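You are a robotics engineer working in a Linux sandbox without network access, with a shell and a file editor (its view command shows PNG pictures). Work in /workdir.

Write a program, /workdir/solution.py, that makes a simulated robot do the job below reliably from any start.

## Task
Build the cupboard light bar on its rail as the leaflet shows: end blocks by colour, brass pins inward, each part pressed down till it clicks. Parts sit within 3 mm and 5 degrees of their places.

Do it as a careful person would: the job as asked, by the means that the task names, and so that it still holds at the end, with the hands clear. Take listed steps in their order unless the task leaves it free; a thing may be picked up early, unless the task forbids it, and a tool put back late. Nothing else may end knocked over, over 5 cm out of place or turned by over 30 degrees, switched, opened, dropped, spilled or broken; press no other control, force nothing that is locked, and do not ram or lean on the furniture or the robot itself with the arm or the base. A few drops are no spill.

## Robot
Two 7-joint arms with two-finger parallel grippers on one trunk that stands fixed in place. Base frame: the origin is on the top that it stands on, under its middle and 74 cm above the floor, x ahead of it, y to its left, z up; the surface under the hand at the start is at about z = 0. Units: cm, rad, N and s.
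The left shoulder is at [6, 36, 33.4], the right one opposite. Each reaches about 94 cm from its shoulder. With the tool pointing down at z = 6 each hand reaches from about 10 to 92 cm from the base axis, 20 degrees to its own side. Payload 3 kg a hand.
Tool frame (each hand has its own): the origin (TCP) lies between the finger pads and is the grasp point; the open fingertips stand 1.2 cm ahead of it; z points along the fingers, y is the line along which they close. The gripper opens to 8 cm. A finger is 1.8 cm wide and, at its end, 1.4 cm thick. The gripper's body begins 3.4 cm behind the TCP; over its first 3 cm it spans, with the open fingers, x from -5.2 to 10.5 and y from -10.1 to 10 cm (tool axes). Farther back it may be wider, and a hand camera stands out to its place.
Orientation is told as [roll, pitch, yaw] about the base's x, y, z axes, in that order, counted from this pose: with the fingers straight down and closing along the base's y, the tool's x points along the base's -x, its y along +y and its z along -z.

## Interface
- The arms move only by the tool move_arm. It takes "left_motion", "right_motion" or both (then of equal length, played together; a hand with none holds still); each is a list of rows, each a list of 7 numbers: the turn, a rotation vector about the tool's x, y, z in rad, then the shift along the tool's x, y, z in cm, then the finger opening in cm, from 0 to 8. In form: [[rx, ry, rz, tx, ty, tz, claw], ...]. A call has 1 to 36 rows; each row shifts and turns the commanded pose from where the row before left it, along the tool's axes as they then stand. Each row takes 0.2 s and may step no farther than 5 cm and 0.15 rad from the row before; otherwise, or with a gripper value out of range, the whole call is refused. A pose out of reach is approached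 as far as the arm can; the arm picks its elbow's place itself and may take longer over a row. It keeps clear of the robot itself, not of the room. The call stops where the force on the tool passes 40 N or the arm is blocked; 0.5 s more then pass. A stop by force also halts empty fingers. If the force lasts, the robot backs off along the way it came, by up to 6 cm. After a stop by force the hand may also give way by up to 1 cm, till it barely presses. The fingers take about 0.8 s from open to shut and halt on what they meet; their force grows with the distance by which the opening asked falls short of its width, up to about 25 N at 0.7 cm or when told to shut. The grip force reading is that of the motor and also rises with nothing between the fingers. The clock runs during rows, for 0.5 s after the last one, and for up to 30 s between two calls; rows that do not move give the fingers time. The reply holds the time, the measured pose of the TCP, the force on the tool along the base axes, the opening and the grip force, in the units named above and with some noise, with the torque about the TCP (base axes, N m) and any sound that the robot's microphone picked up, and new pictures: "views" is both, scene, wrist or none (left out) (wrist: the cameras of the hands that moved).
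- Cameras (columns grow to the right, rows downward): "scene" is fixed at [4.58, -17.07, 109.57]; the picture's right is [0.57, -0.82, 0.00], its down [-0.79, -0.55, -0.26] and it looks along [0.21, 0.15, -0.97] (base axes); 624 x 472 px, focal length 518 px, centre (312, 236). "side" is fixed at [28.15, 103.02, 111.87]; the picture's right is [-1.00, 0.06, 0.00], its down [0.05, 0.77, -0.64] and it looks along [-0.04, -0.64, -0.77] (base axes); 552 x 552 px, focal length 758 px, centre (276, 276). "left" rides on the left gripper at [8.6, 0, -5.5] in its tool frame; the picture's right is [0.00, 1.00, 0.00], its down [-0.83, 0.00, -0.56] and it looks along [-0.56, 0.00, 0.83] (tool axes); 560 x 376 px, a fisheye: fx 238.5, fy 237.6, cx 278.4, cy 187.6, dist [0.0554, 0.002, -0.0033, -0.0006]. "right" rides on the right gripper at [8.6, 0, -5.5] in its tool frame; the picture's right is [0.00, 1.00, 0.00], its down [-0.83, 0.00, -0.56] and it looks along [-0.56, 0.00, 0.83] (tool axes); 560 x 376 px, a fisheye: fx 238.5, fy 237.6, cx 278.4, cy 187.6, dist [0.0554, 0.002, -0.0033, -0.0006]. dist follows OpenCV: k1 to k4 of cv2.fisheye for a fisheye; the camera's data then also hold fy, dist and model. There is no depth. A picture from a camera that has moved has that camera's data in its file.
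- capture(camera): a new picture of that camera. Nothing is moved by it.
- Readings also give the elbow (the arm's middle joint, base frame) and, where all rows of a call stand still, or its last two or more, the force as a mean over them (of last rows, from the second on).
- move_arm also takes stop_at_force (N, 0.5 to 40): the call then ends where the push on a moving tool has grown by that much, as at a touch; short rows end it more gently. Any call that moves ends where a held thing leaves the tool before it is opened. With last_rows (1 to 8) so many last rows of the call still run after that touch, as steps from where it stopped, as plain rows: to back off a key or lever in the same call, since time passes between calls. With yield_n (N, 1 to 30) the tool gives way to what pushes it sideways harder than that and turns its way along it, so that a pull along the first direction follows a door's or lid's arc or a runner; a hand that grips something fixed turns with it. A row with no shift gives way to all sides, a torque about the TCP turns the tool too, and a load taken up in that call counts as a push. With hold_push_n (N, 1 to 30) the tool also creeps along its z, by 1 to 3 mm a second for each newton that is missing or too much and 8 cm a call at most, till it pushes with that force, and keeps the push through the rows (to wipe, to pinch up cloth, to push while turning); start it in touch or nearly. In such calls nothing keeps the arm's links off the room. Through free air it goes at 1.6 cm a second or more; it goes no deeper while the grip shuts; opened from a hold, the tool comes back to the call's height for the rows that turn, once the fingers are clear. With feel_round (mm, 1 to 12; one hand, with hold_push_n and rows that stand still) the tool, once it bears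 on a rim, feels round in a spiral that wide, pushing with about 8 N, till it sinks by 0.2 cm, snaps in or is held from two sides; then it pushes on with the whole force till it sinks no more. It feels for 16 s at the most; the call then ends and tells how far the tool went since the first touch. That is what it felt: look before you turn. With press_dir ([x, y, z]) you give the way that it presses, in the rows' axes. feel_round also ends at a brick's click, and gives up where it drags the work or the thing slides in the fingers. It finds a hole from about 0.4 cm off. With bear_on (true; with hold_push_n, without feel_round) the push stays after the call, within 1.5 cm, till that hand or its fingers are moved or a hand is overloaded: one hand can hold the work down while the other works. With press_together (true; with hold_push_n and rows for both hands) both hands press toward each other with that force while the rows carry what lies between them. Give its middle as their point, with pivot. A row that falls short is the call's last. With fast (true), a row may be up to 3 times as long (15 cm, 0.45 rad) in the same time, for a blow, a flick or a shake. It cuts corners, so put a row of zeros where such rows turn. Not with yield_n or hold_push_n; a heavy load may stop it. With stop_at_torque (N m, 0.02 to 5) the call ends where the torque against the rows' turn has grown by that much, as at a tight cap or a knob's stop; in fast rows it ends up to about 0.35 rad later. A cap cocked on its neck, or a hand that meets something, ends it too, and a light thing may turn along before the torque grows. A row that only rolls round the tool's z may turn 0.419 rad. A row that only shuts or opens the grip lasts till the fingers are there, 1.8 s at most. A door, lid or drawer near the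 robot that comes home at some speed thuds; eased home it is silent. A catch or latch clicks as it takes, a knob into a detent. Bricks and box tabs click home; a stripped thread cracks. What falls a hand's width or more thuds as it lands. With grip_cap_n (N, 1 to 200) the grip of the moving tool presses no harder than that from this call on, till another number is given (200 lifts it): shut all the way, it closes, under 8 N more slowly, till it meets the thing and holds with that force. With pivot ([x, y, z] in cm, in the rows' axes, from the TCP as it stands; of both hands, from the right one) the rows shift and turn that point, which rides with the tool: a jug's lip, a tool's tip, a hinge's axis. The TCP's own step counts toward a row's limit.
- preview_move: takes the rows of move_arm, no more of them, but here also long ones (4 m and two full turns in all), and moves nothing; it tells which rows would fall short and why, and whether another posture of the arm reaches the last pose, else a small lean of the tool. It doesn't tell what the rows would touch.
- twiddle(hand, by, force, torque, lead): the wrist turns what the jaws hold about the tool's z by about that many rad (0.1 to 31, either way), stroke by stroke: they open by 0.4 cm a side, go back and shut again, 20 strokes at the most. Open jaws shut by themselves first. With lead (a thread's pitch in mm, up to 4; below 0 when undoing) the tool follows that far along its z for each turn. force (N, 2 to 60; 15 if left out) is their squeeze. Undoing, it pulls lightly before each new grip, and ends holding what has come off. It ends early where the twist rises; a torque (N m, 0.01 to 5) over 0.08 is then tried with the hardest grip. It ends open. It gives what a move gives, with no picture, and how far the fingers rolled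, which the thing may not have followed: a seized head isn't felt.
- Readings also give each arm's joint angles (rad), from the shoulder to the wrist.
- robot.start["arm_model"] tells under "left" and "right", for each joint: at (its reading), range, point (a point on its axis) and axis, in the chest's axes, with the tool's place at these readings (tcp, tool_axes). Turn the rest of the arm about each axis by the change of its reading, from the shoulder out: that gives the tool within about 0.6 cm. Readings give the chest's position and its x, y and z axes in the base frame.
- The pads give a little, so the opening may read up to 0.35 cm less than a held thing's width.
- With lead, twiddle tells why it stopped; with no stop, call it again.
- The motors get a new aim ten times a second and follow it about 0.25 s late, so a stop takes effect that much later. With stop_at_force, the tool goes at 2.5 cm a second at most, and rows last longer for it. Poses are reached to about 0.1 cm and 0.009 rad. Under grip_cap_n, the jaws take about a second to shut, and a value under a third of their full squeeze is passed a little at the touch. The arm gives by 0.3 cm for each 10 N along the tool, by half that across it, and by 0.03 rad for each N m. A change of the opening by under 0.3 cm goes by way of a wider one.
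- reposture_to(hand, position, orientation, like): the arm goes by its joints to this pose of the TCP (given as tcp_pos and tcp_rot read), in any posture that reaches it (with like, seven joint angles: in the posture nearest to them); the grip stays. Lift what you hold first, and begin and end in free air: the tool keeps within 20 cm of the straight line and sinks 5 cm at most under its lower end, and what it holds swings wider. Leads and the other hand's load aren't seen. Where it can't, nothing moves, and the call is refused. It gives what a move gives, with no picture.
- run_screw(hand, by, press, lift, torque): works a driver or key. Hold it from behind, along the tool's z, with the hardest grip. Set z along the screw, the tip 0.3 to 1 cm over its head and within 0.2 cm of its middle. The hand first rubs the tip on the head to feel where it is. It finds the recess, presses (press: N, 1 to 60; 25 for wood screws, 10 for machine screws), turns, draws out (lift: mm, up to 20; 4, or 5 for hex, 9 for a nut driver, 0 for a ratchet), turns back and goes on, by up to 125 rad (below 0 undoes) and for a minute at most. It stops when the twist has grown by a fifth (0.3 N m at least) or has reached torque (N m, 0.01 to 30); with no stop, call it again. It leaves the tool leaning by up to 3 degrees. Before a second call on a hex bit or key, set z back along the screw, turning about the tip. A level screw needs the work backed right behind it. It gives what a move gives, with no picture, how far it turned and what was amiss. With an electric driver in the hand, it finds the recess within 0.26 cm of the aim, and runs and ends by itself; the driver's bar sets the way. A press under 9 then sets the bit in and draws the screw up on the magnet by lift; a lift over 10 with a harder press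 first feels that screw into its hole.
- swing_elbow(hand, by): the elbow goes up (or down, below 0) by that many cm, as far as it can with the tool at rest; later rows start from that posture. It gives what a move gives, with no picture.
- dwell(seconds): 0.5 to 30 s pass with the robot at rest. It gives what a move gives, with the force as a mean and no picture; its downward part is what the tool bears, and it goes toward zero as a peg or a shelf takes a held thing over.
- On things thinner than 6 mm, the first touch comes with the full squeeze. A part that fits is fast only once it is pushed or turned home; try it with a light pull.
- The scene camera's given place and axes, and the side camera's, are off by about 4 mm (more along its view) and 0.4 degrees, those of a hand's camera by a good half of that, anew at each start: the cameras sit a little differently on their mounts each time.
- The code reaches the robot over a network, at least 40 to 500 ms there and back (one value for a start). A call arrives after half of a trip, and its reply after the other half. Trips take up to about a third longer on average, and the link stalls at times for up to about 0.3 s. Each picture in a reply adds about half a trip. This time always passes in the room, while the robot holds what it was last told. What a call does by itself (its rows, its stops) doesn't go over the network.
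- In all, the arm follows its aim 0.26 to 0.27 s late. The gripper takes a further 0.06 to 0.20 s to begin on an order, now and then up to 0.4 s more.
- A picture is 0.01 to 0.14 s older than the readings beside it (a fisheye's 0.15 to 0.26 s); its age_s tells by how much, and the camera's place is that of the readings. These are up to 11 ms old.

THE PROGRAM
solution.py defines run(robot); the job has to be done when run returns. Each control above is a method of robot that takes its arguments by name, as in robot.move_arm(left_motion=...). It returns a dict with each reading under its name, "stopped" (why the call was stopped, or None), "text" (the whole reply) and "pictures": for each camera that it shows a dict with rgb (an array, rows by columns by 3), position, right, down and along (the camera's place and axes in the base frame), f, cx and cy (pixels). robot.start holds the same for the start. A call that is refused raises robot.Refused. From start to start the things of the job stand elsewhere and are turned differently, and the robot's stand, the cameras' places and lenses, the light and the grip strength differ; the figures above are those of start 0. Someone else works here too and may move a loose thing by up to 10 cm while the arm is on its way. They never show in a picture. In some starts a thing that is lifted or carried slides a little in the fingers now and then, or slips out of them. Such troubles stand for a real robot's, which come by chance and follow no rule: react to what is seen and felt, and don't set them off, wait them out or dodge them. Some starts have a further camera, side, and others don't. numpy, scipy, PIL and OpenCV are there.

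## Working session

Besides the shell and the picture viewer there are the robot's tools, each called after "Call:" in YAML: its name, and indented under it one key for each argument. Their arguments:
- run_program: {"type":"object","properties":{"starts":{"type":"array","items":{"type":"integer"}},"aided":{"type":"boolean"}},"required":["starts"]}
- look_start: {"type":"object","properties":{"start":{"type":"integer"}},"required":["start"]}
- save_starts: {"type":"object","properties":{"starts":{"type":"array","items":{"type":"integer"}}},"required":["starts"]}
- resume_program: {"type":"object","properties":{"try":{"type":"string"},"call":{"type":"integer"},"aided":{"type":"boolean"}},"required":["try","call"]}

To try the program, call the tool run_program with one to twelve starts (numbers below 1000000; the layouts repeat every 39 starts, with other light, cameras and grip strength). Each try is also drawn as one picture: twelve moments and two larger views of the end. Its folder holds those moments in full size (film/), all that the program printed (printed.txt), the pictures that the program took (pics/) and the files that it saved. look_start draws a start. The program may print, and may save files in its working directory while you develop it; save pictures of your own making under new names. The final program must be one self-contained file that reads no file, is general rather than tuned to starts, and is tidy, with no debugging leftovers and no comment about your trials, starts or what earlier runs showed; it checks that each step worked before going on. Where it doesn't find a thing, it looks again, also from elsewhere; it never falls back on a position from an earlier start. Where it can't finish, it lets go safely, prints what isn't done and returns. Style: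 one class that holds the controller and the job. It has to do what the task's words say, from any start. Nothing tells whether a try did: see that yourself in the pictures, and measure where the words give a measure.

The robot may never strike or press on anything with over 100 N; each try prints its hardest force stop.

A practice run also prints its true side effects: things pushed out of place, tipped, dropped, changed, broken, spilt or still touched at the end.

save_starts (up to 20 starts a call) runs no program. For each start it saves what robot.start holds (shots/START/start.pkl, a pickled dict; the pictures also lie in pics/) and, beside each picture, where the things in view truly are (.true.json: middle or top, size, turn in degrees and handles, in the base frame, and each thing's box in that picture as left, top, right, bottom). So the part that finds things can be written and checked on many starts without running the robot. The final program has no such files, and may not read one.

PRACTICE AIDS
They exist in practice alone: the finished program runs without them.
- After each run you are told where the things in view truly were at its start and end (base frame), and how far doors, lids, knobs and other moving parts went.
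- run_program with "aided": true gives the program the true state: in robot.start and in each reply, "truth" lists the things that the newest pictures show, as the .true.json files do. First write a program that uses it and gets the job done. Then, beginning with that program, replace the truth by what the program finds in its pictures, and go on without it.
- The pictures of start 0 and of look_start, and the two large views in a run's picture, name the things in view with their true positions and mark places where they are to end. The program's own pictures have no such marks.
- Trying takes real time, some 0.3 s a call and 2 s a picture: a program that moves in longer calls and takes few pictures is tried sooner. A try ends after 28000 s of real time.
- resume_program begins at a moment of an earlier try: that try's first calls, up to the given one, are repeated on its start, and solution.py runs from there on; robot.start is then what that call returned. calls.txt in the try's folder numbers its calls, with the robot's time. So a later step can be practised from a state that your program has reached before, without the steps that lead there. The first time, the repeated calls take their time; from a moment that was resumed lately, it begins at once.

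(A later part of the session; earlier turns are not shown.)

View /workdir/dev/scenes0.png

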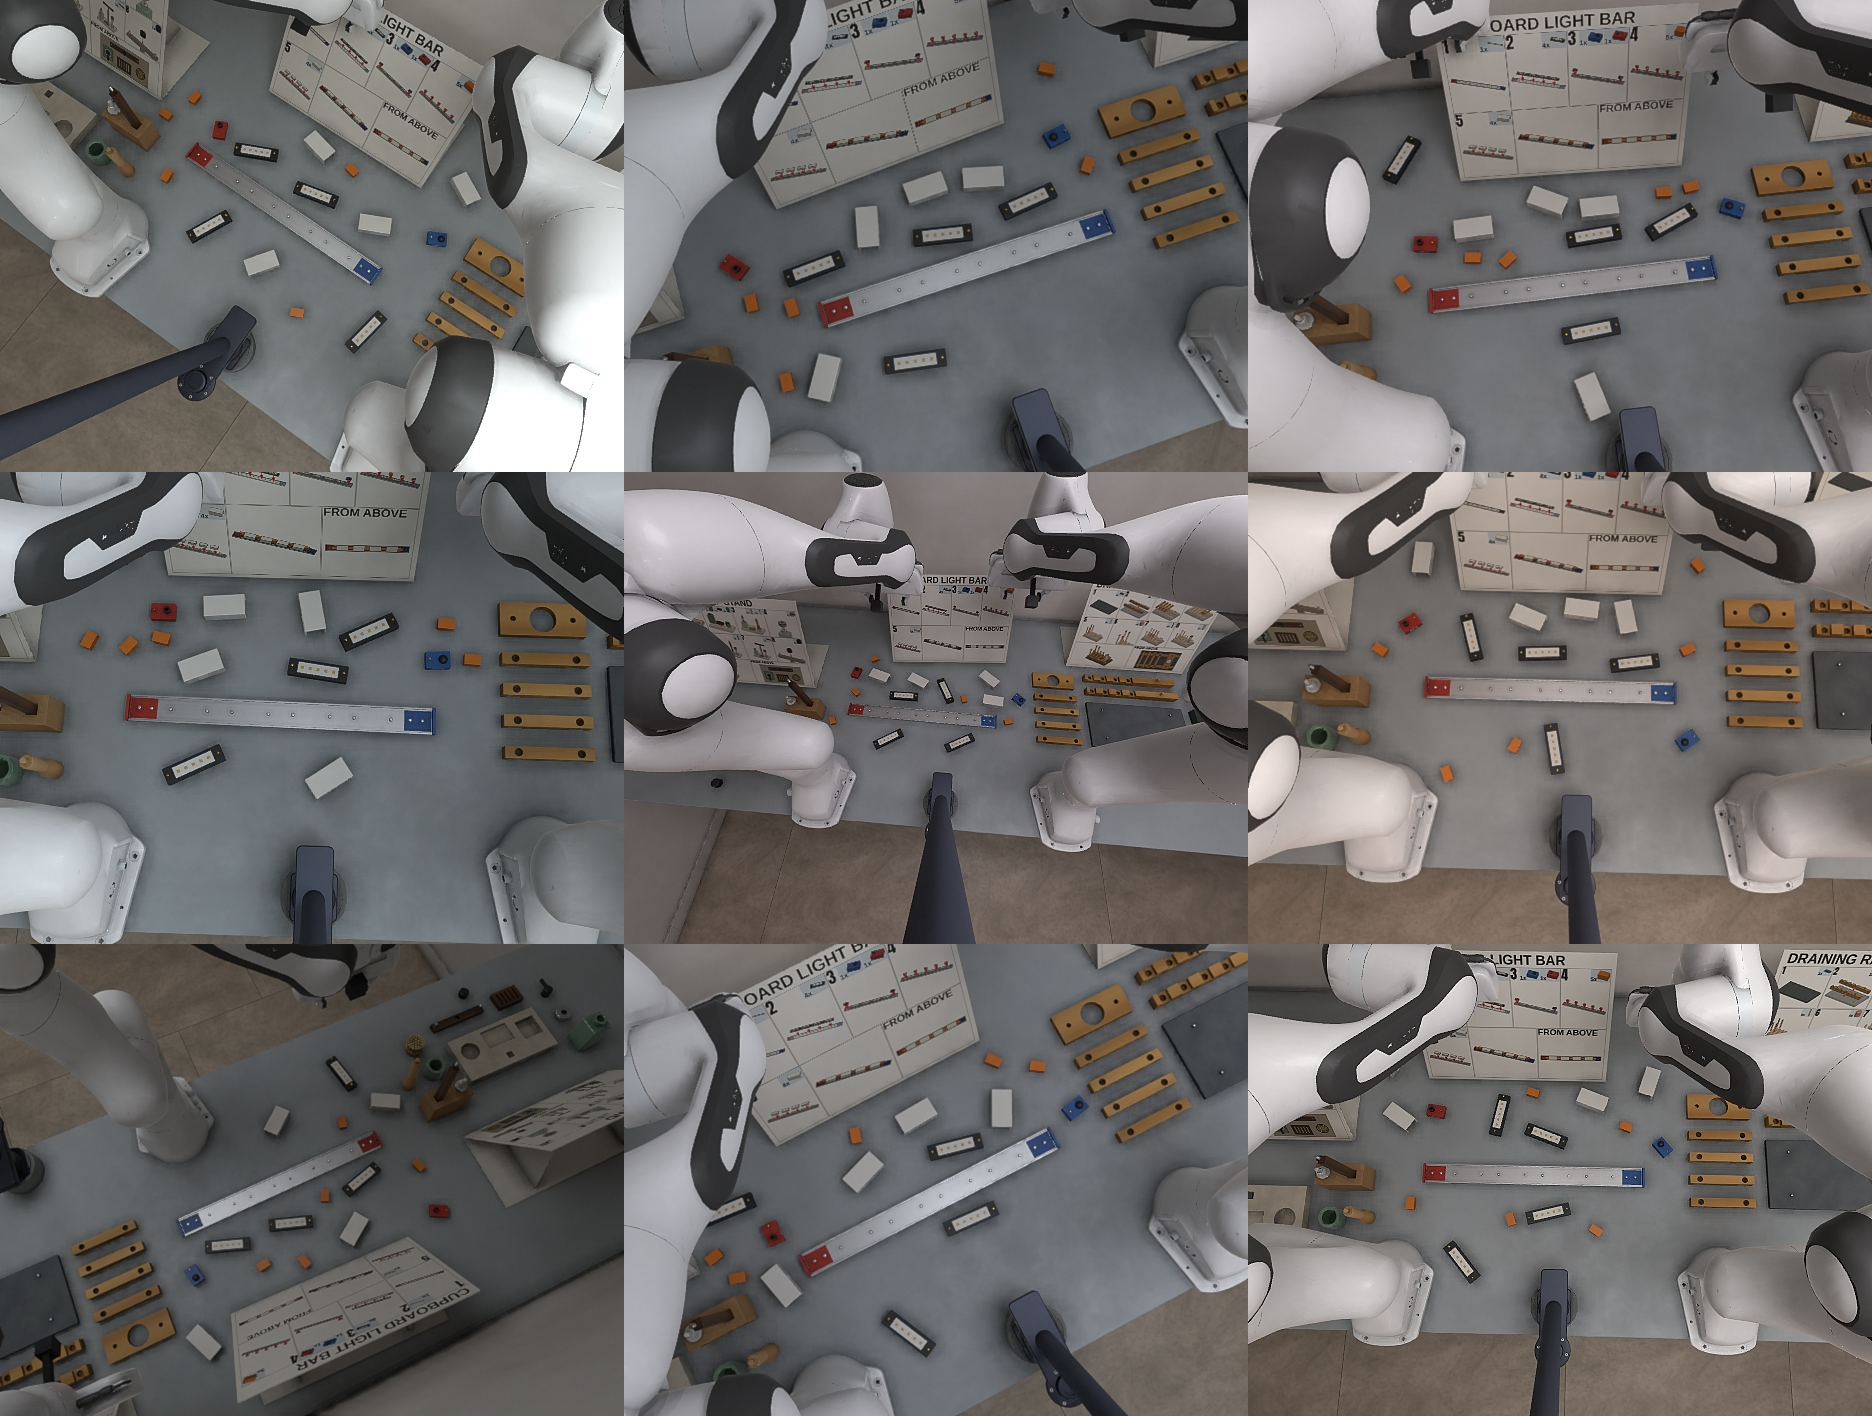

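View /workdir/dev/scenes9.png

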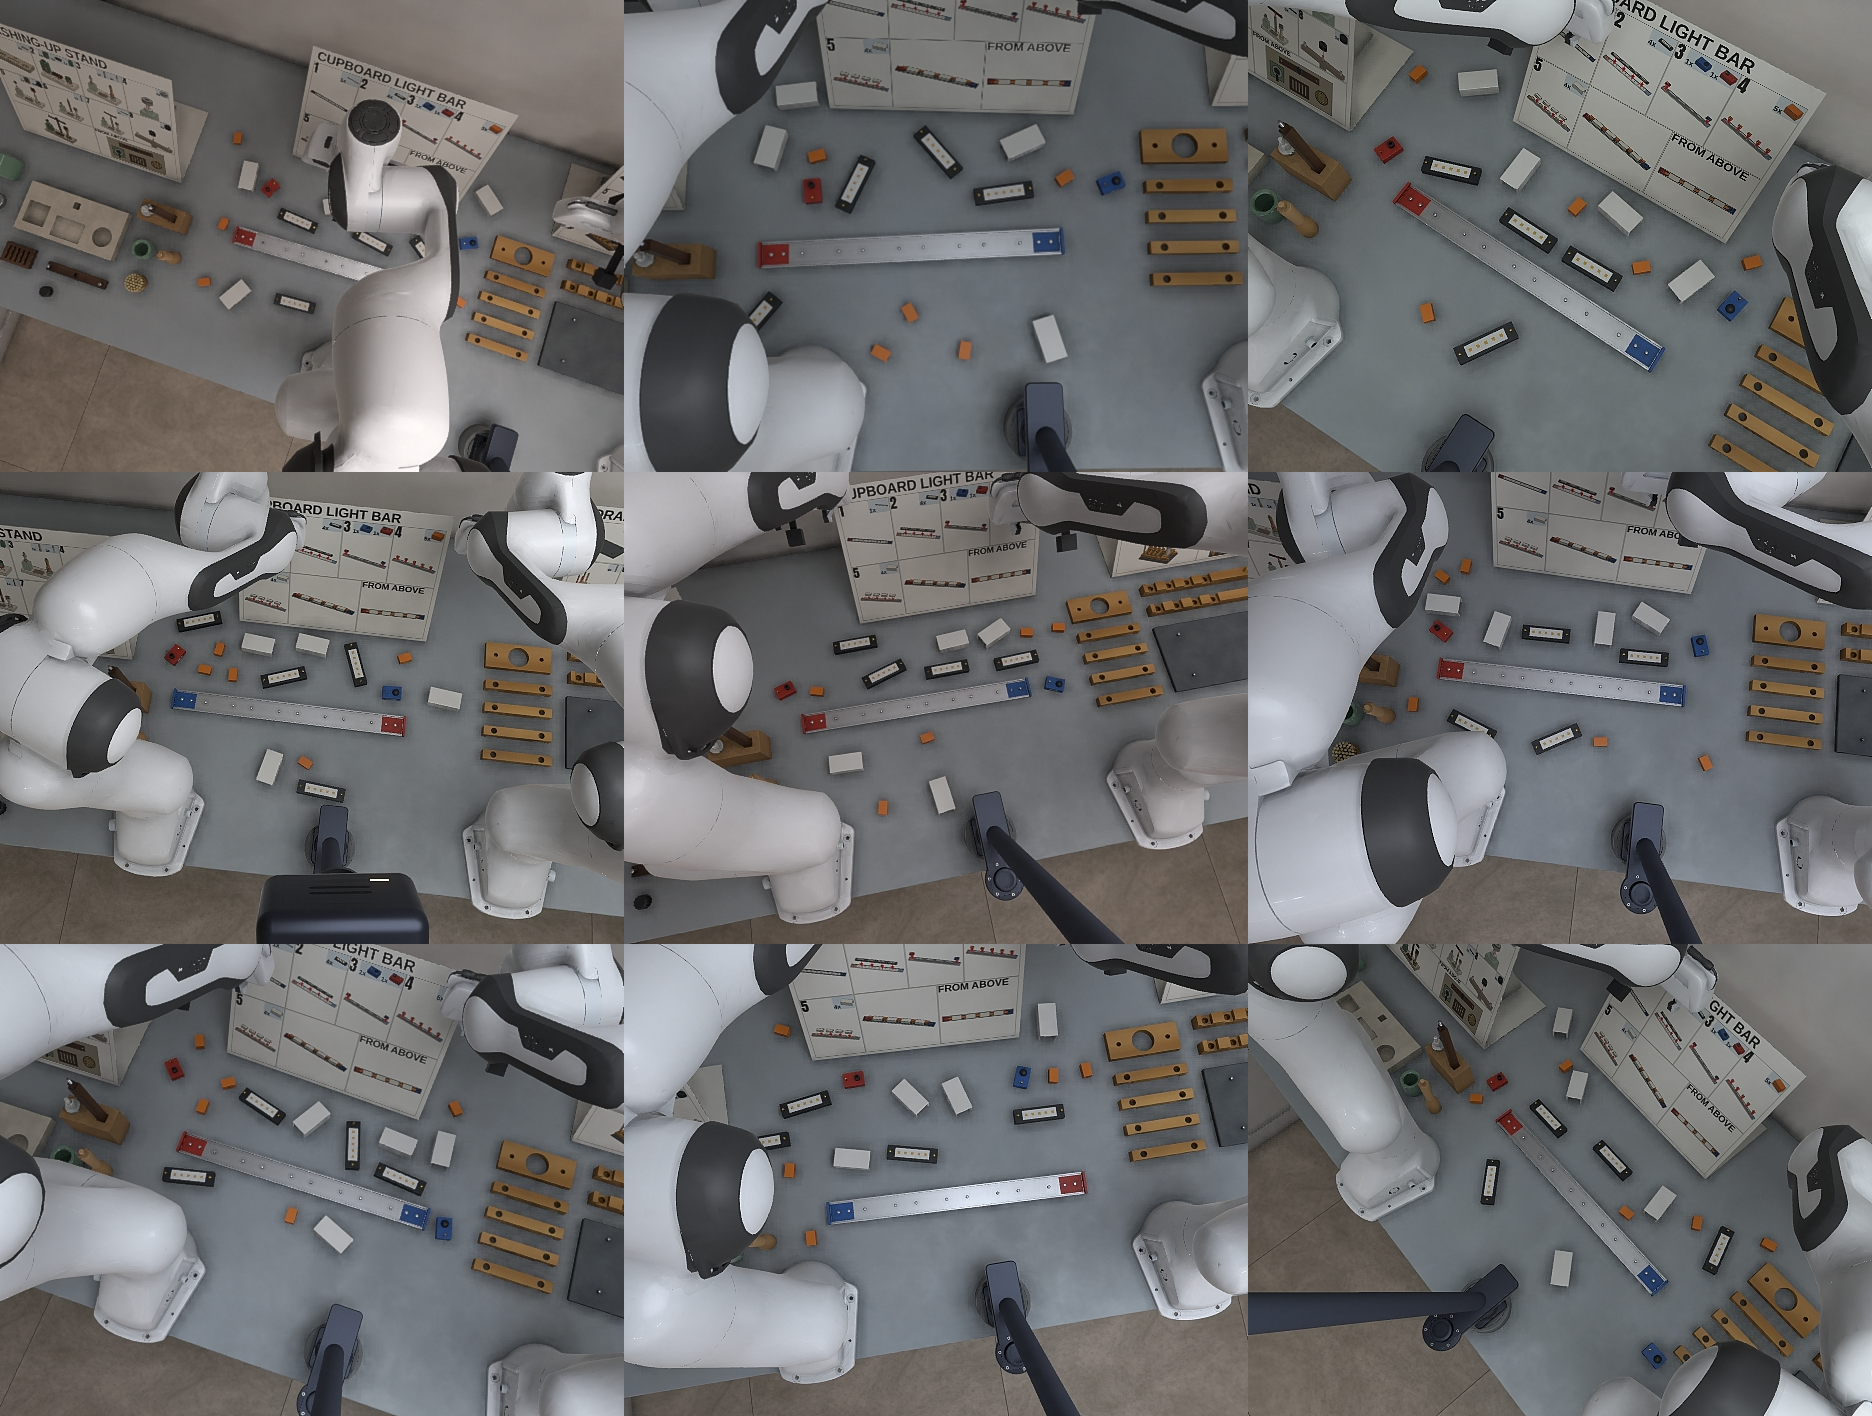

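View /workdir/dev/scenes18.png

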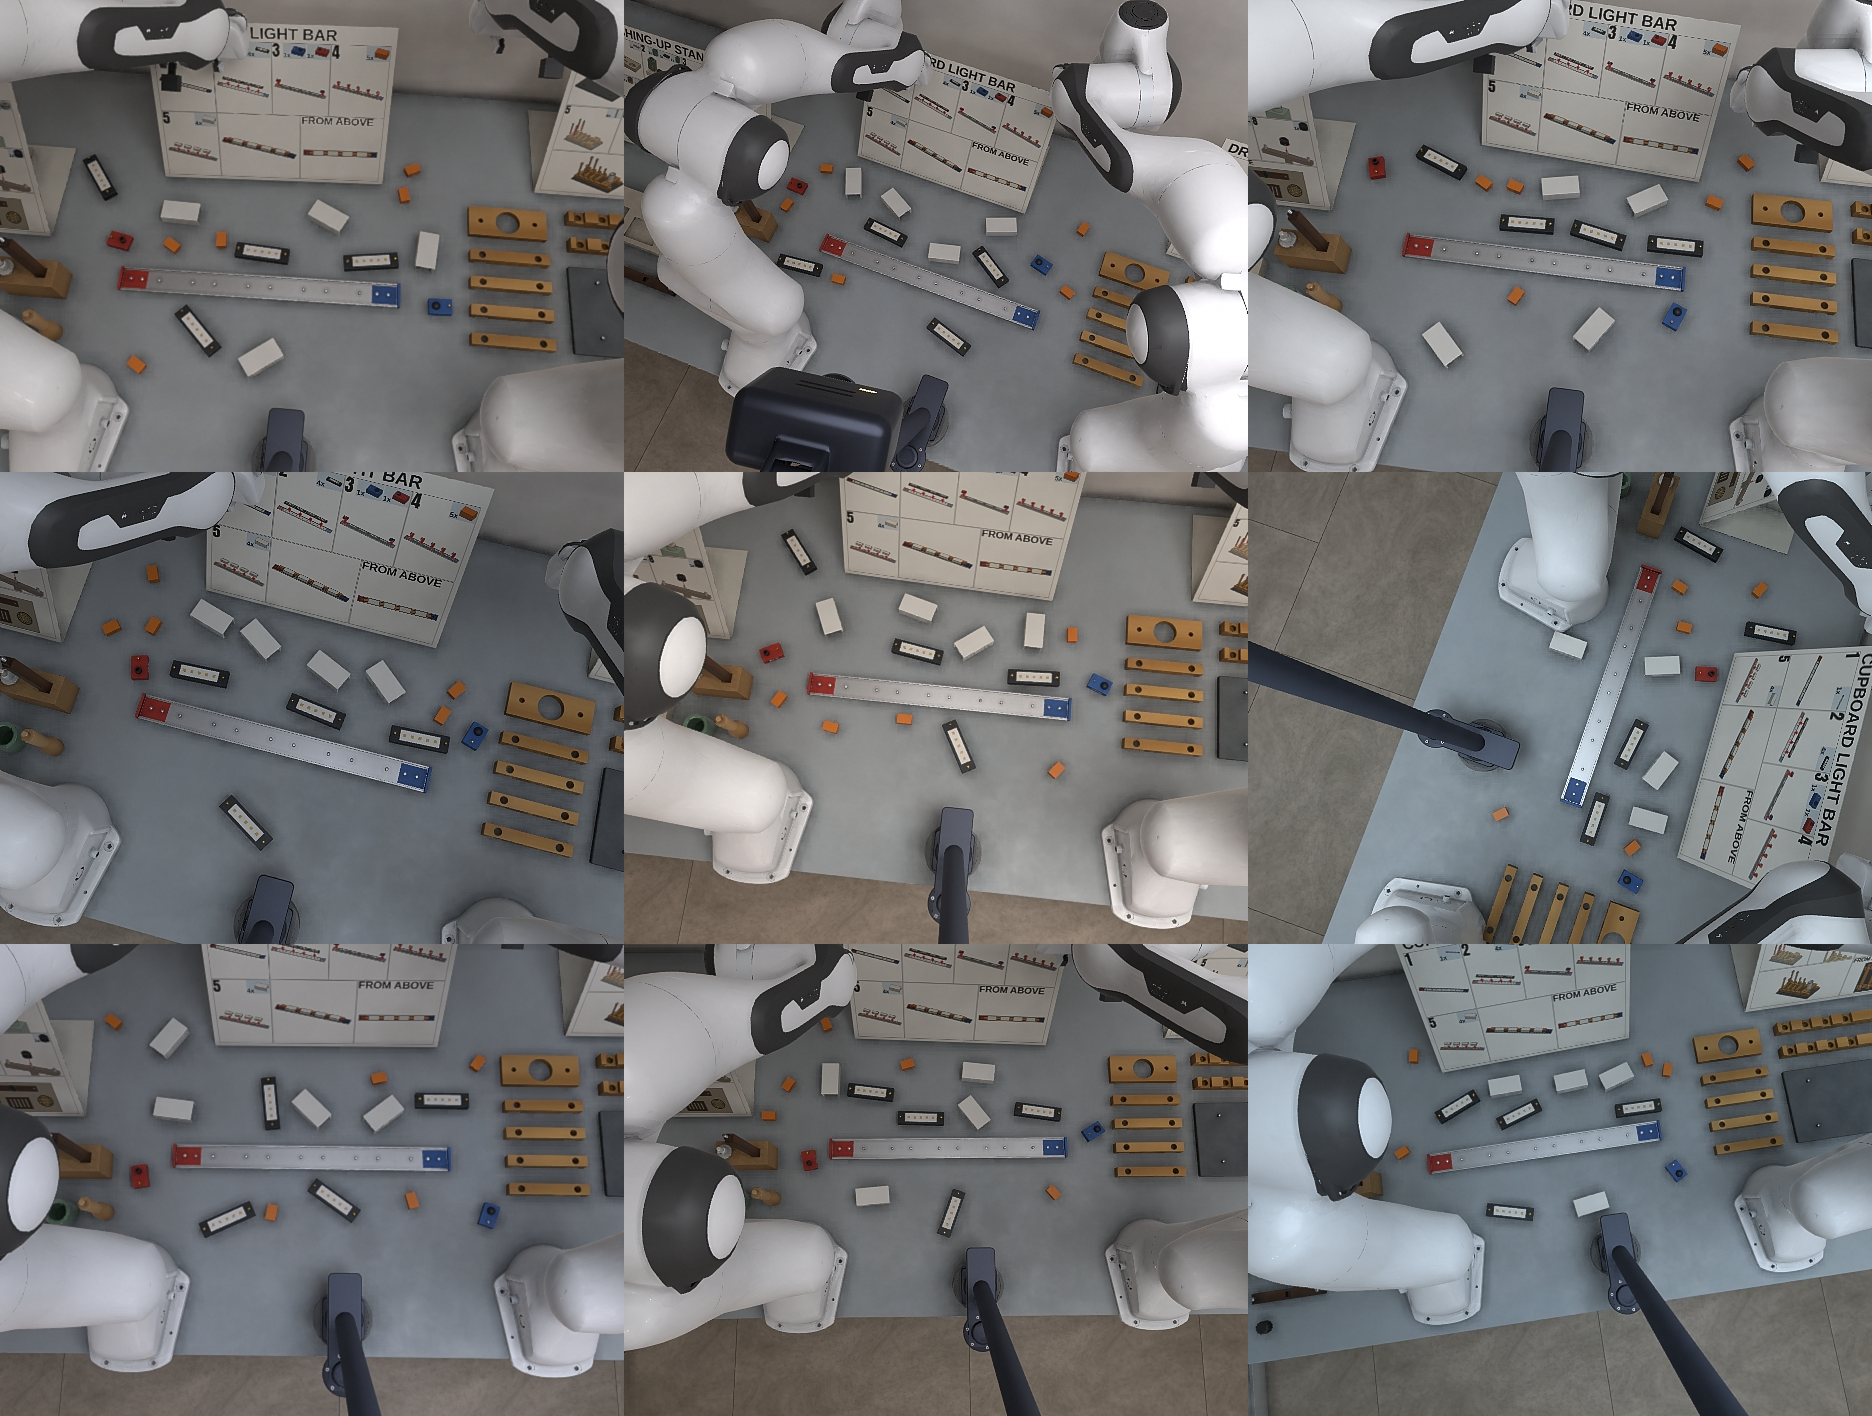

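View /workdir/dev/scenes27.png

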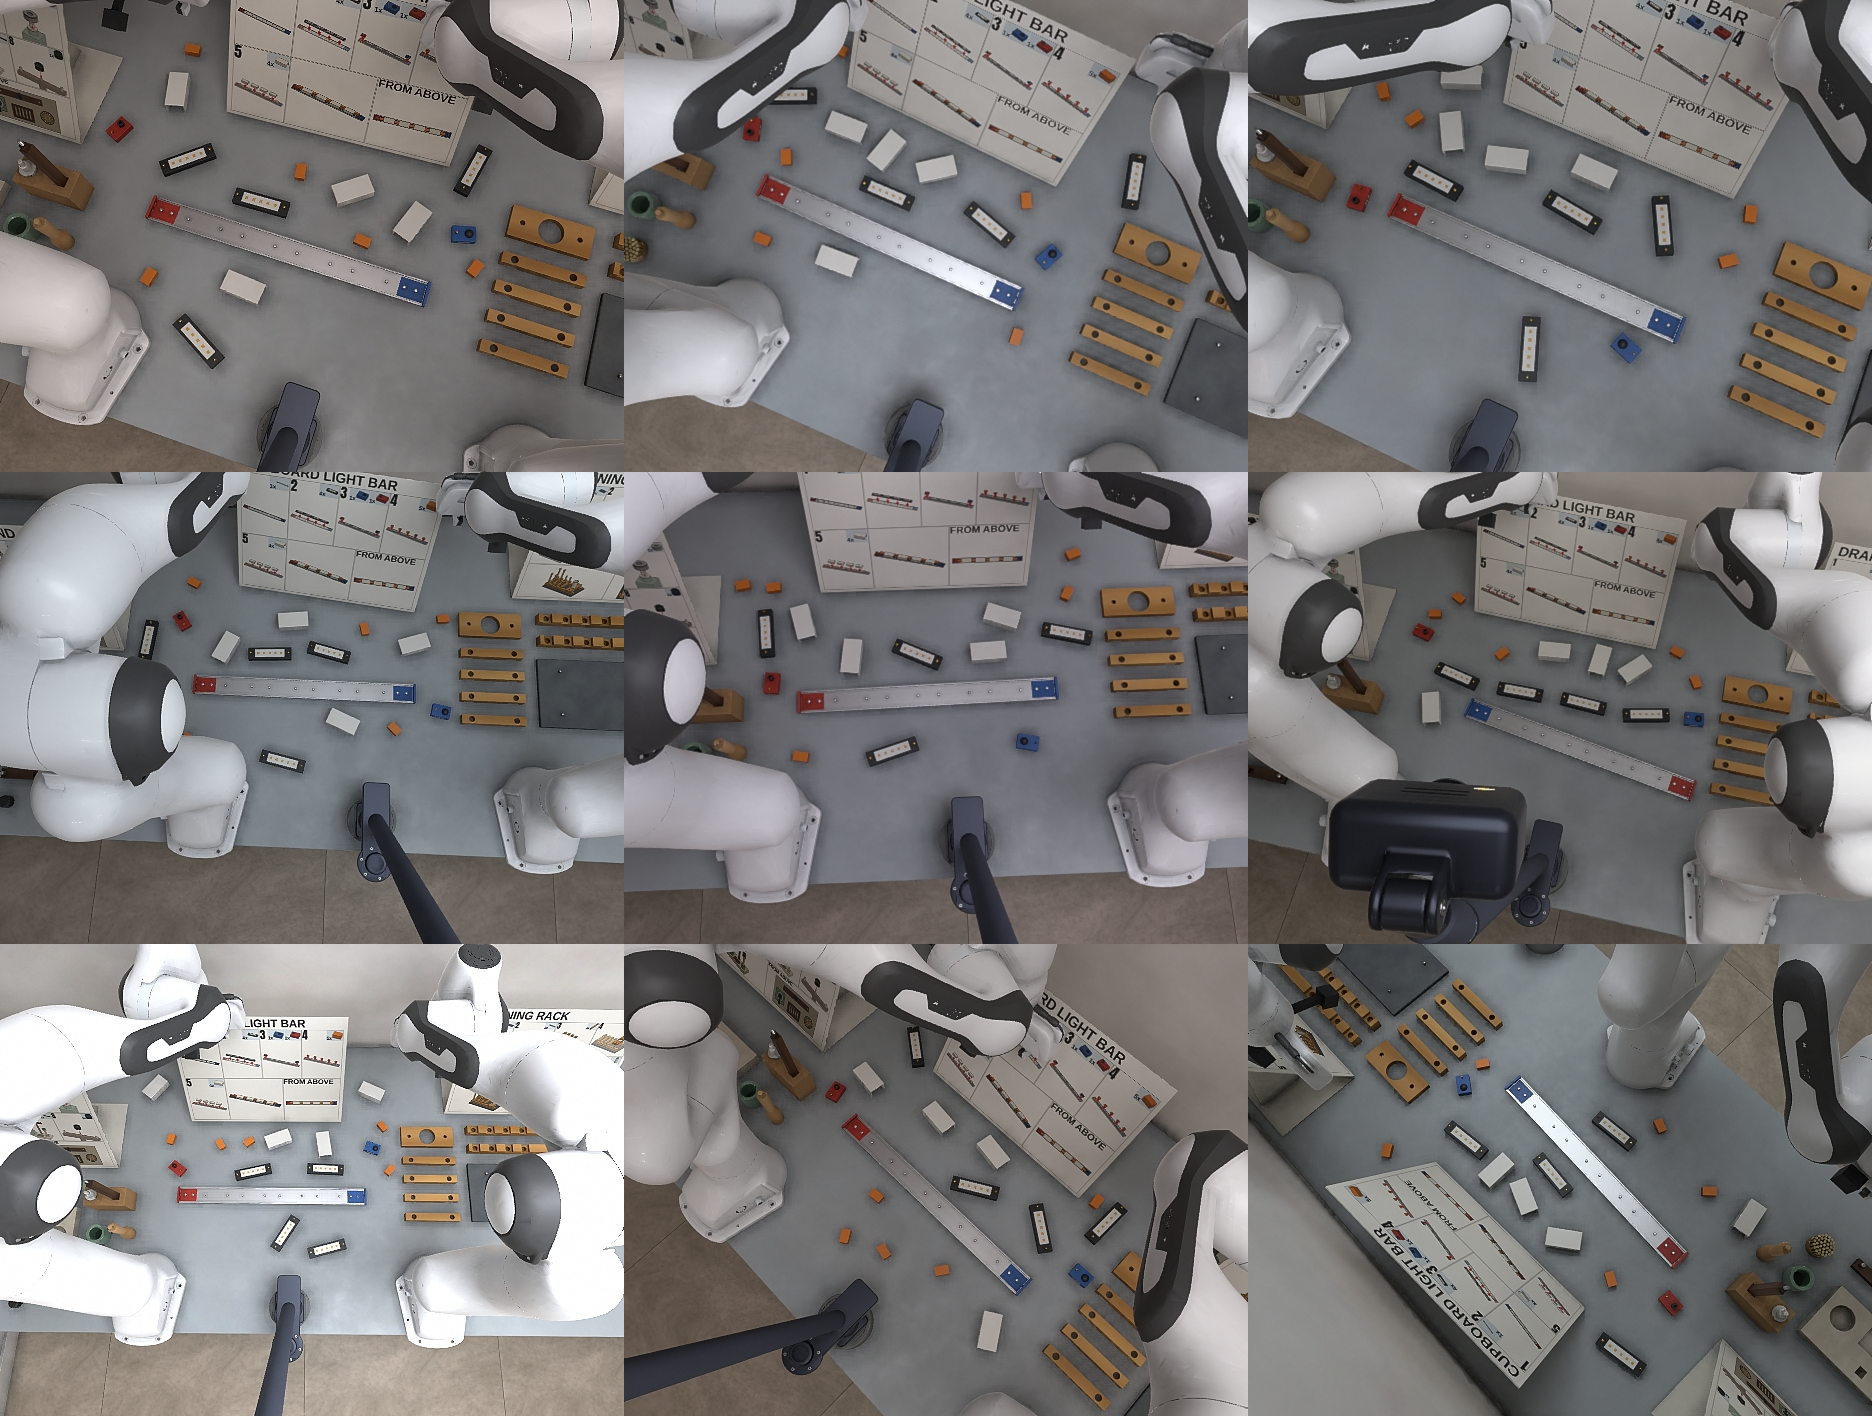

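```bash
cd /workdir; cat > dev/base.py <<'EOF'
import numpy as np, cv2, pickle, math, time
from scipy.spatial.transform import Rotation as Rot
R0=np.diag([-1.,1.,-1.])
def ori(yaw,pitch=0,roll=0):
    return Rot.from_euler('xyz',[roll,pitch,yaw]).as_matrix()@R0
class B:
    def __init__(s,robot):
        s.r=robot; s.last=robot.start; s.n=0
        s.claw={h:s.last[h+'_opening'] for h in('left','right')}
    def pose(s,h):
        return np.array(s.last[h+'_tcp_pos'],float), Rot.from_euler('xyz',s.last[h+'_tcp_rot']).as_matrix()@R0
    def rows(s,h,way,step=4.0,turn=0.14):
        p,R=s.pose(h); rows=[]
        for q,Q,c in way:
            q=np.array(q,float)
            rv=Rot.from_matrix(R.T@Q).as_rotvec()
            n=max(1,int(np.ceil(max(np.linalg.norm(q-p)/step,np.linalg.norm(rv)/turn))))
            d=(q-p)/n
            for i in range(n):
                rows.append([*(rv/n),*(R.T@d),min(8,max(0,c))])
                R=R@Rot.from_rotvec(rv/n).as_matrix()
            p=q
        return [[float(x) for x in r] for r in rows]
    def go(s,h,way,views='none',step=4.0,still=0,**kw):
        rows=s.rows(h,way,step)
        rows+= [[0,0,0,0,0,0,rows[-1][6]]]*still
        while rows:
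            s.last=s.r.move_arm(**{h+'_motion':rows[:36]},views=views if len(rows)<=36 else 'none',**kw); rows=rows[36:]
            if s.last['stopped']: print('STOPPED',s.last['stopped']); break
        return s.last
    def show(s,h,tag=''):
        l=s.last
        print(tag,'t',l['time'],l[h+'_tcp_pos'],l[h+'_tcp_rot'],'F',l[h+'_force'],'T',l[h+'_ft_torque'],'op',l[h+'_opening'],l[h+'_finger_force'],l['stopped'],{k:v for k,v in l.items() if 'sound' in k})
    def keep(s,name,cam):
        pickle.dump({'pic':s.last['pictures'][cam],'read':{k:v for k,v in s.last.items() if k!='pictures'}},open(name+'.pkl','wb'))
EOF
cat dev/base.py > solution.py; cat >> solution.py <<'EOF'
def run(robot):
    b=B(robot)
    print(robot.start['truth'])
    h='left'
    b.go(h,[([45,25,32],ori(0),8)],still=2); b.show(h)
    for i,(y) in enumerate([22,10,-2]):
        b.go(h,[([50,y,24],ori(0,-0.25),8)],views='wrist',still=2); b.show(h); b.keep(f'leaf{i}',h)
    print(b.last['text']); print(b.last.keys())
    for i,(y) in enumerate([-2,10,22]):
        b.go(h,[([46,y,14],ori(0,-0.2),8)],views='wrist',still=2); b.show(h); b.keep(f'leafb{i}',h)
    for i,(x,y) in enumerate([(37.5,31.2),(37.8,21.2),(29.6,30),(29.6,20),(29.6,8.5),(17.7,5),(22,34.2)]):
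        b.go(h,[([x,y,9],ori(0),8),([x,y,5.5],ori(0),8)],views='wrist',still=2); b.show(h); b.keep(f'part{i}',h)
        b.go(h,[([x,y,9],ori(0),8)])
EOF
```

```text
(no output)
```

Call:
run_program:
  starts: [0]
  aided: true

```text
start 0: the program ran to its end; ended at 39 s after 21 calls; force stops 0; side effects: none; picture: runs/003_start0/film.png
truly, at the start (base frame, cm): light rail middle [29.6, 8.5, 0.6], turned -91.0 degrees; lamp module middle [37.8, 21.2, 1.1], turned 114.0 degrees; lamp module middle [18.0, 19.3, 1.1], turned 155.0 degrees; lamp module middle [37.1, 4.3, 1.1], turned -78.0 degrees; lamp module middle [18.3, -21.0, 1.1], turned 169.0 degrees; power block middle [37.5, 31.2, 1.1], turned -154.0 degrees; sensor block middle [43.4, -22.9, 1.1], turned -64.0 degrees; link piece middle [22.0, 34.2, 0.7], turned -172.0 degrees; link piece middle [33.7, 43.9, 0.7], turned 90.0 degrees; link piece middle [13.4, -7.1, 0.7], turned 116.0 degrees; link piece middle [46.4, 1.0, 0.7], turned 76.0 degrees; link piece middle [40.8, 41.0, 0.7], turned 1.0 degrees; opal cover middle [17.7, 5.0, 1.2], turned -36.0 degrees; opal cover middle [46.8, 10.0, 1.2], turned -104.0 degrees; opal cover middle [38.4, -10.1, 1.2], turned 115.0 degrees; opal cover middle [56.5, -22.2, 1.2], turned -122.0 degrees
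truly, at the end (base frame, cm): light rail middle [29.6, 8.5, 0.6], turned -91.0 degrees; lamp module middle [37.8, 21.2, 1.1], turned 114.0 degrees; lamp module middle [18.0, 19.3, 1.1], turned 155.0 degrees; lamp module middle [37.1, 4.3, 1.1], turned -78.0 degrees; lamp module middle [18.3, -21.0, 1.1], turned 169.0 degrees; power block middle [37.5, 31.2, 1.1], turned -154.0 degrees; sensor block middle [43.4, -22.9, 1.1], turned -64.0 degrees; link piece middle [22.0, 34.2, 0.7], turned -172.0 degrees; link piece middle [33.7, 43.9, 0.7], turned 90.0 degrees; link piece middle [13.4, -7.1, 0.7], turned 116.0 degrees; link piece middle [46.4, 1.0, 0.7], turned 76.0 degrees; link piece middle [40.8, 41.0, 0.7], turned 1.0 degrees; opal cover middle [17.7, 5.0, 1.2], turned -36.0 degrees; opal cover middle [46.8, 10.0, 1.2], turned -104.0 degrees; opal cover middle [38.4, -10.1, 1.2], turned 115.0 degrees; opal cover middle [56.5, -22.2, 1.2], turned -122.0 degrees
{}
 t 8.2 [49.96, -1.99, 23.96] [0.002, -0.246, -0.002] F [-0.3, 0.2, 0.3] T [0.01, 0.01, -0.03] op 8.0 0.1 None {}
time: 8.2
left_tcp_pos: [49.96, -1.99, 23.96]
left_tcp_rot: [0.002, -0.246, -0.002]
left_force: [-0.3, 0.2, 0.3]
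left_mean force: [0.4, -0.45, 0.07]
left_ft_torque: [0.01, 0.01, -0.03]
left_opening: 8.0
left_finger_force: 0.1
left_joint angles: [0.347, 0.15, 0.394, 2.196, -0.372, 0.654, 1.009]
left_elbow: [16.37, 28.79, 63.44]
right_tcp_pos: [56.04, -24.71, 32.12]
right_tcp_rot: [0.0, 0.0, 0.0]
right_force: [1.1, 0.0, 1.1]
right_mean force: [0.44, 0.61, 0.15]
right_ft_torque: [0.04, -0.01, -0.03]
right_opening: 8.01
right_finger_force: 0.1
right_joint angles: [0.119, -0.091, 0.101, 2.204, 0.01, 1.026, 0.213]
right_elbow: [11.31, -34.56, 65.64]
left joints allow a turn about the tool's z of: [5.061, -1.047]
chest position: [-0.0, -0.01, 33.38]
chest axes: [[1.0, 0.0, 0.0], [0.0, 1.0, 0.0], [0.0, 0.0, 1.0]]
dict_keys(['stopped', 'text', 'time', 'left_tcp_pos', 'left_tcp_rot', 'left_force', 'left_mean force', 'left_ft_torque', 'left_opening', 'left_finger_force', 'left_joint angles', 'left_elbow', 'right_tcp_pos', 'right_tcp_rot', 'right_force', 'right_mean force', 'right_ft_torque', 'right_opening', 'right_finger_force', 'right_joint angles', 'right_elbow', "left joints allow a turn about the tool's z of", 'chest position', 'chest axes', 'truth', 'pictures'])
 t 10.2 [46.05, -1.96, 14.06] [-0.004, -0.201, 0.003] F [0.1, 0.6, 1.0] T [0.02, -0.01, 0.03] op 8.0 0.0 None {}
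 t 12.1 [46.04, 9.95, 14.12] [0.003, -0.199, 0.002] F [0.1, -0.1, -0.7] T [0.0, 0.01, -0.02] op 8.0 0.0 None {}
 t 14.3 [46.33, 22.06, 13.96] [-0.002, -0.199, -0.002] F [-0.1, 0.0, -0.6] T [0.03, 0.03, -0.01] op 8.0 0.0 None {}
 t 16.6 [37.41, 31.36, 5.2] [0.0, -0.005, 0.002] F [0.3, -0.6, 0.1] T [0.01, 0.01, -0.01] op 8.0 0.0 None {}
 t 19.8 [37.87, 21.0, 5.74] [-0.004, -0.002, 0.007] F [-0.3, -0.3, -0.2] T [0.03, 0.01, 0.0] op 8.0 0.0 None {}
 t 24.9 [30.47, 29.29, 8.93] [0.0, -0.005, 0.002] F [-0.4, 0.7, 0.9] T [-0.03, 0.01, -0.02] op 8.0 0.1 None {}
 t 28.1 [29.68, 19.89, 5.38] [0.002, 0.007, -0.005] F [0.6, -0.3, 0.5] T [0.01, -0.02, 0.0] op 8.0 0.0 None {}
 t 31.4 [29.43, 8.58, 5.47] [0.0, -0.002, 0.0] F [-0.3, 0.1, 0.1] T [0.0, 0.0, 0.01] op 8.0 0.1 None {}
 t 35.2 [17.84, 4.93, 5.36] [0.002, 0.0, -0.003] F [0.2, 0.2, -0.2] T [0.05, 0.0, -0.03] op 8.0 0.1 None {}
 t 37.9 [18.86, 13.99, 8.92] [-0.002, 0.002, -0.002] F [0.2, 0.0, 0.3] T [0.03, 0.04, 0.0] op 8.0 0.1 None {}
```

```bash
cd /workdir; ls runs/003_start0 runs/003_start0/pics; cat runs/003_start0/calls.txt | cut -c1-250; head -c 1500 runs/003_start0/printed.txt; python3 -c "
import pickle
for n in ['part2','part6']:
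    d=pickle.load(open('runs/003_start0/%s.pkl'%n,'rb')); print(d['read']['text'])
"
```

```text
runs/003_start0:
calls.txt
film
film.png
leaf0.pkl
leaf1.pkl
leaf2.pkl
leafb0.pkl
leafb1.pkl
leafb2.pkl
part0.pkl
part1.pkl
part2.pkl
part3.pkl
part4.pkl
part5.pkl
part6.pkl
pics
printed.txt
solution.py

runs/003_start0/pics:
000_left.json
000_left.png
000_right.json
000_right.png
000_scene.json
000_scene.png
000_side.json
000_side.png
002_left.json
002_left.png
003_left.json
003_left.png
005_left.json
005_left.png
006_left.json
006_left.png
007_left.json
007_left.png
009_left.json
009_left.png
010_left.json
010_left.png
013_left.json
013_left.png
015_left.json
015_left.png
018_left.json
018_left.png
020_left.json
020_left.png
023_left.json
023_left.png
025_left.json
025_left.png
1 2.2 s move_arm
2 4.0 s move_arm
3 6.0 s move_arm
4 8.2 s move_arm
5 10.2 s move_arm
6 12.1 s move_arm
7 14.3 s move_arm
8 16.6 s move_arm
9 17.8 s move_arm
10 19.8 s move_arm
11 21.2 s move_arm
12 24.9 s move_arm
13 26.1 s move_arm
14 28.1 s move_arm
15 29.3 s move_arm
16 31.4 s move_arm
17 32.5 s move_arm
18 35.2 s move_arm
19 36.3 s move_arm
20 37.9 s move_arm
21 39.2 s move_arm
[{'name': 'light rail', 'centre': [29.6, 8.5, 0.6], 'size': [50.5, 4.4, 1.2], 'yaw': -91.0, 'tilt': 0, 'foot_top_z': [0.0, 1.2]}, {'name': 'lamp module', 'centre': [37.8, 21.2, 1.1], 'size': [9.9, 2.8, 2.1], 'yaw': 114.0, 'tilt': 0, 'foot_top_z': [0.0, 2.1]}, {'name': 'lamp module', 'centre': [18.0, 19.3, 1.1], 'size': [9.9, 2.8, 2.1], 'yaw': 155.0, 'tilt': 0, 'foot_top_z': [0.0, 2.1]}, {'name': 'lamp module', 'centre': [37.1, 4.3, 1.1], 'size': [9.9, 2.8, 2.1], 'yaw': -78.0, 'tilt': 0, 'foot_top_z': [0.0, 2.1]}, {'name': 'lamp module', 'centre': [18.3, -21.0, 1.1], 'size': [9.9, 2.8, 2.1], 'yaw': 169.0, 'tilt': 0, 'foot_top_z':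 [0.0, 2.1]}, {'name': 'power block', 'centre': [37.5, 31.2, 1.1], 'size': [4.1, 2.8, 2.2], 'yaw': -154.0, 'tilt': 0, 'foot_top_z': [0.0, 2.2]}, {'name': 'sensor block', 'centre': [43.4, -22.9, 1.1], 'size': [4.1, 2.8, 2.1], 'yaw': -64.0, 'tilt': 0, 'foot_top_z': [0.0, 2.1]}, {'name': 'link piece', 'centre': [22.0, 34.2, 0.7], 'size': [2.8, 1.8, 1.4], 'yaw': -172.0, 'tilt': 0, 'foot_top_z': [0.0, 1.4]}, {'name': 'link piece', 'centre': [33.7, 43.9, 0.7], 'size': [2.8, 1.8, 1.4], 'yaw': 90.0, 'tilt': 0, 'foot_top_z': [0.0, 1.4]}, {'name': 'link piece', 'centre': [13.4, -7.1, 0.7], 'size': [2.8, 1.8, 1.4], 'yaw': 116.0, 'tilt': 0, 'foot_top_z': [0.0, 1.4]}, {'name': 'link piece', 'centre': [46.4, 1.0, 0.7], 'size': [2.8, 1.8, 1.4], 'yaw': 76.0, 'tilt': 0, 'foot_top_z': [0.0, 1.4]}, {'name': 'link piece', 'centre': [40.8, 41.0, 0.7], 'size': [2.8, 1.8, 1.time: 24.9
left_tcp_pos: [30.47, 29.29, 8.93]
left_tcp_rot: [0.0, -0.005, 0.002]
left_force: [-0.4, 0.7, 0.9]
left_ft_torque: [-0.03, 0.01, -0.02]
left_opening: 8.0
left_finger_force: 0.1
left_joint angles: [-0.749, -1.141, 1.648, 3.035, 1.602, 1.131, -0.632]
left_elbow: [-9.51, 10.1, 45.86]
left hand out of reach, approached as far as the arm can: row 3 (row 3: joint 4 at its end (1 is at the shoulder); short by 1.1 cm and 0.0 rad)
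right_tcp_pos: [56.03, -24.72, 32.12]
right_tcp_rot: [0.0, 0.0, 0.002]
right_force: [-0.2, 0.0, 0.3]
right_ft_torque: [-0.03, 0.03, -0.03]
right_opening: 8.01
right_finger_force: 0.1
right_joint angles: [0.119, -0.091, 0.101, 2.206, 0.01, 1.026, 0.213]
right_elbow: [11.31, -34.56, 65.64]
left joints allow a turn about the tool's z of: [2.967, -2.618]
chest position: [-0.0, -0.01, 33.38]
chest axes: [[1.0, 0.0, 0.0], [0.0, 1.0, 0.0], [0.0, 0.0, 1.0]]
time: 37.9
left_tcp_pos: [18.86, 13.99, 8.92]
left_tcp_rot: [-0.002, 0.002, -0.002]
left_force: [0.2, 0.0, 0.3]
left_ft_torque: [0.03, 0.04, 0.0]
left_opening: 8.0
left_finger_force: 0.1
left_joint angles: [0.002, -0.848, 1.573, 3.032, 1.478, 0.855, 0.143]
left_elbow: [-17.73, 27.62, 54.3]
left hand out of reach, approached as far as the arm can: row 3 (row 3: joint 4 at its end (1 is at the shoulder); short by 2.2 cm and 0.0 rad)
right_tcp_pos: [56.04, -24.71, 32.12]
right_tcp_rot: [0.0, 0.0, 0.002]
right_force: [-1.2, 0.0, -0.1]
right_ft_torque: [0.01, 0.0, -0.01]
right_opening: 8.01
right_finger_force: 0.1
right_joint angles: [0.119, -0.091, 0.101, 2.204, 0.01, 1.026, 0.213]
right_elbow: [11.31, -34.56, 65.64]
left joints allow a turn about the tool's z of: [3.665, -1.92]
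chest position: [-0.0, -0.01, 33.38]
chest axes: [[1.0, 0.0001, 0.0], [-0.0001, 1.0, 0.0], [0.0, 0.0, 1.0]]
```

```bash
cd /workdir; cat > dev/util.py <<'EOF'
import numpy as np, cv2, pickle, json
from PIL import Image
def load(f):
    if f.endswith('.pkl'): return pickle.load(open(f,'rb'))['pic']
    d=json.load(open(f[:-4]+'.json')); d['rgb']=np.array(Image.open(f).convert('RGB')); return d
def project(c,P):
    P=np.asarray(P,float); d=P-np.asarray(c['position'])
    x=d@np.asarray(c['right']); y=d@np.asarray(c['down']); z=d@np.asarray(c['along'])
    if c.get('model')=='fisheye':
        r=np.hypot(x,y)+1e-12; th=np.arctan2(r,z); k=c['dist']; t2=th*th
        td=th*(1+t2*(k[0]+t2*(k[1]+t2*(k[2]+t2*k[3]))))
        return np.stack([c['cx']+c['f']*td*x/r,c['cy']+c['fy']*td*y/r],-1)
    return np.stack([c['cx']+c['f']*x/z,c['cy']+c['f']*y/z],-1)
def ray(c,uv):
    uv=np.asarray(uv,float)
    x=(uv[...,0]-c['cx'])/c['f']; y=(uv[...,1]-c['cy'])/c.get('fy',c['f']); z=np.ones_like(x)
    if c.get('model')=='fisheye':
        td=np.hypot(x,y)+1e-12; th=td.copy(); k=c['dist']
        for _ in range(10):
            t2=th*th; th=td/(1+t2*(k[0]+t2*(k[1]+t2*(k[2]+t2*k[3]))))
        x,y,z=np.sin(th)*x/td,np.sin(th)*y/td,np.cos(th)
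    return x[...,None]*np.asarray(c['right'])+y[...,None]*np.asarray(c['down'])+z[...,None]*np.asarray(c['along'])
def onz(c,uv,z):
    r=ray(c,uv); p=np.asarray(c['position']); return p+r*((z-p[2])/r[...,2])[...,None]
def plane(c,o,ex,ey,w,h,res):
    u=(np.arange(int(w/res))+.5)*res-w/2; v=(np.arange(int(h/res))+.5)*res-h/2
    P=np.asarray(o,float)+u[None,:,None]*np.asarray(ex,float)+v[:,None,None]*np.asarray(ey,float)
    uv=project(c,P).astype(np.float32)
    return cv2.remap(c['rgb'],uv[...,0],uv[...,1],cv2.INTER_CUBIC)
def sheet(ims,cols,name,gain=1.0):
    h=max(i.shape[0] for i in ims); w=max(i.shape[1] for i in ims)
    W=np.zeros((h*((len(ims)+cols-1)//cols),w*cols,3),np.uint8)
    for j,i in enumerate(ims):
        if i.ndim==2: i=np.dstack([i]*3)
        W[(j//cols)*h:(j//cols)*h+i.shape[0],(j%cols)*w:(j%cols)*w+i.shape[1]]=np.clip(i*gain,0,255)
    Image.fromarray(W).save(name)
EOF
cd dev; python3 -c "
from util import *
ims=[cv2.resize(load(f'../runs/003_start0/{n}.pkl')['rgb'][::-1,::-1][60:,40:520],None,fx=2,fy=2,interpolation=cv2.INTER_CUBIC) for n in ['leaf0','leaf2','leafb2','leafb0']]
sheet(ims,2,'a.png',1.3)
ims=[cv2.resize(load(f'../runs/003_start0/{n}.pkl')['rgb'][20:290,100:460],None,fx=1.7,fy=1.7,interpolation=cv2.INTER_CUBIC) for n in ['part0','part1','part2','part3','part4','part5']]
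sheet(ims,3,'b.png',1.3)
"
```

```text
(no output)
```

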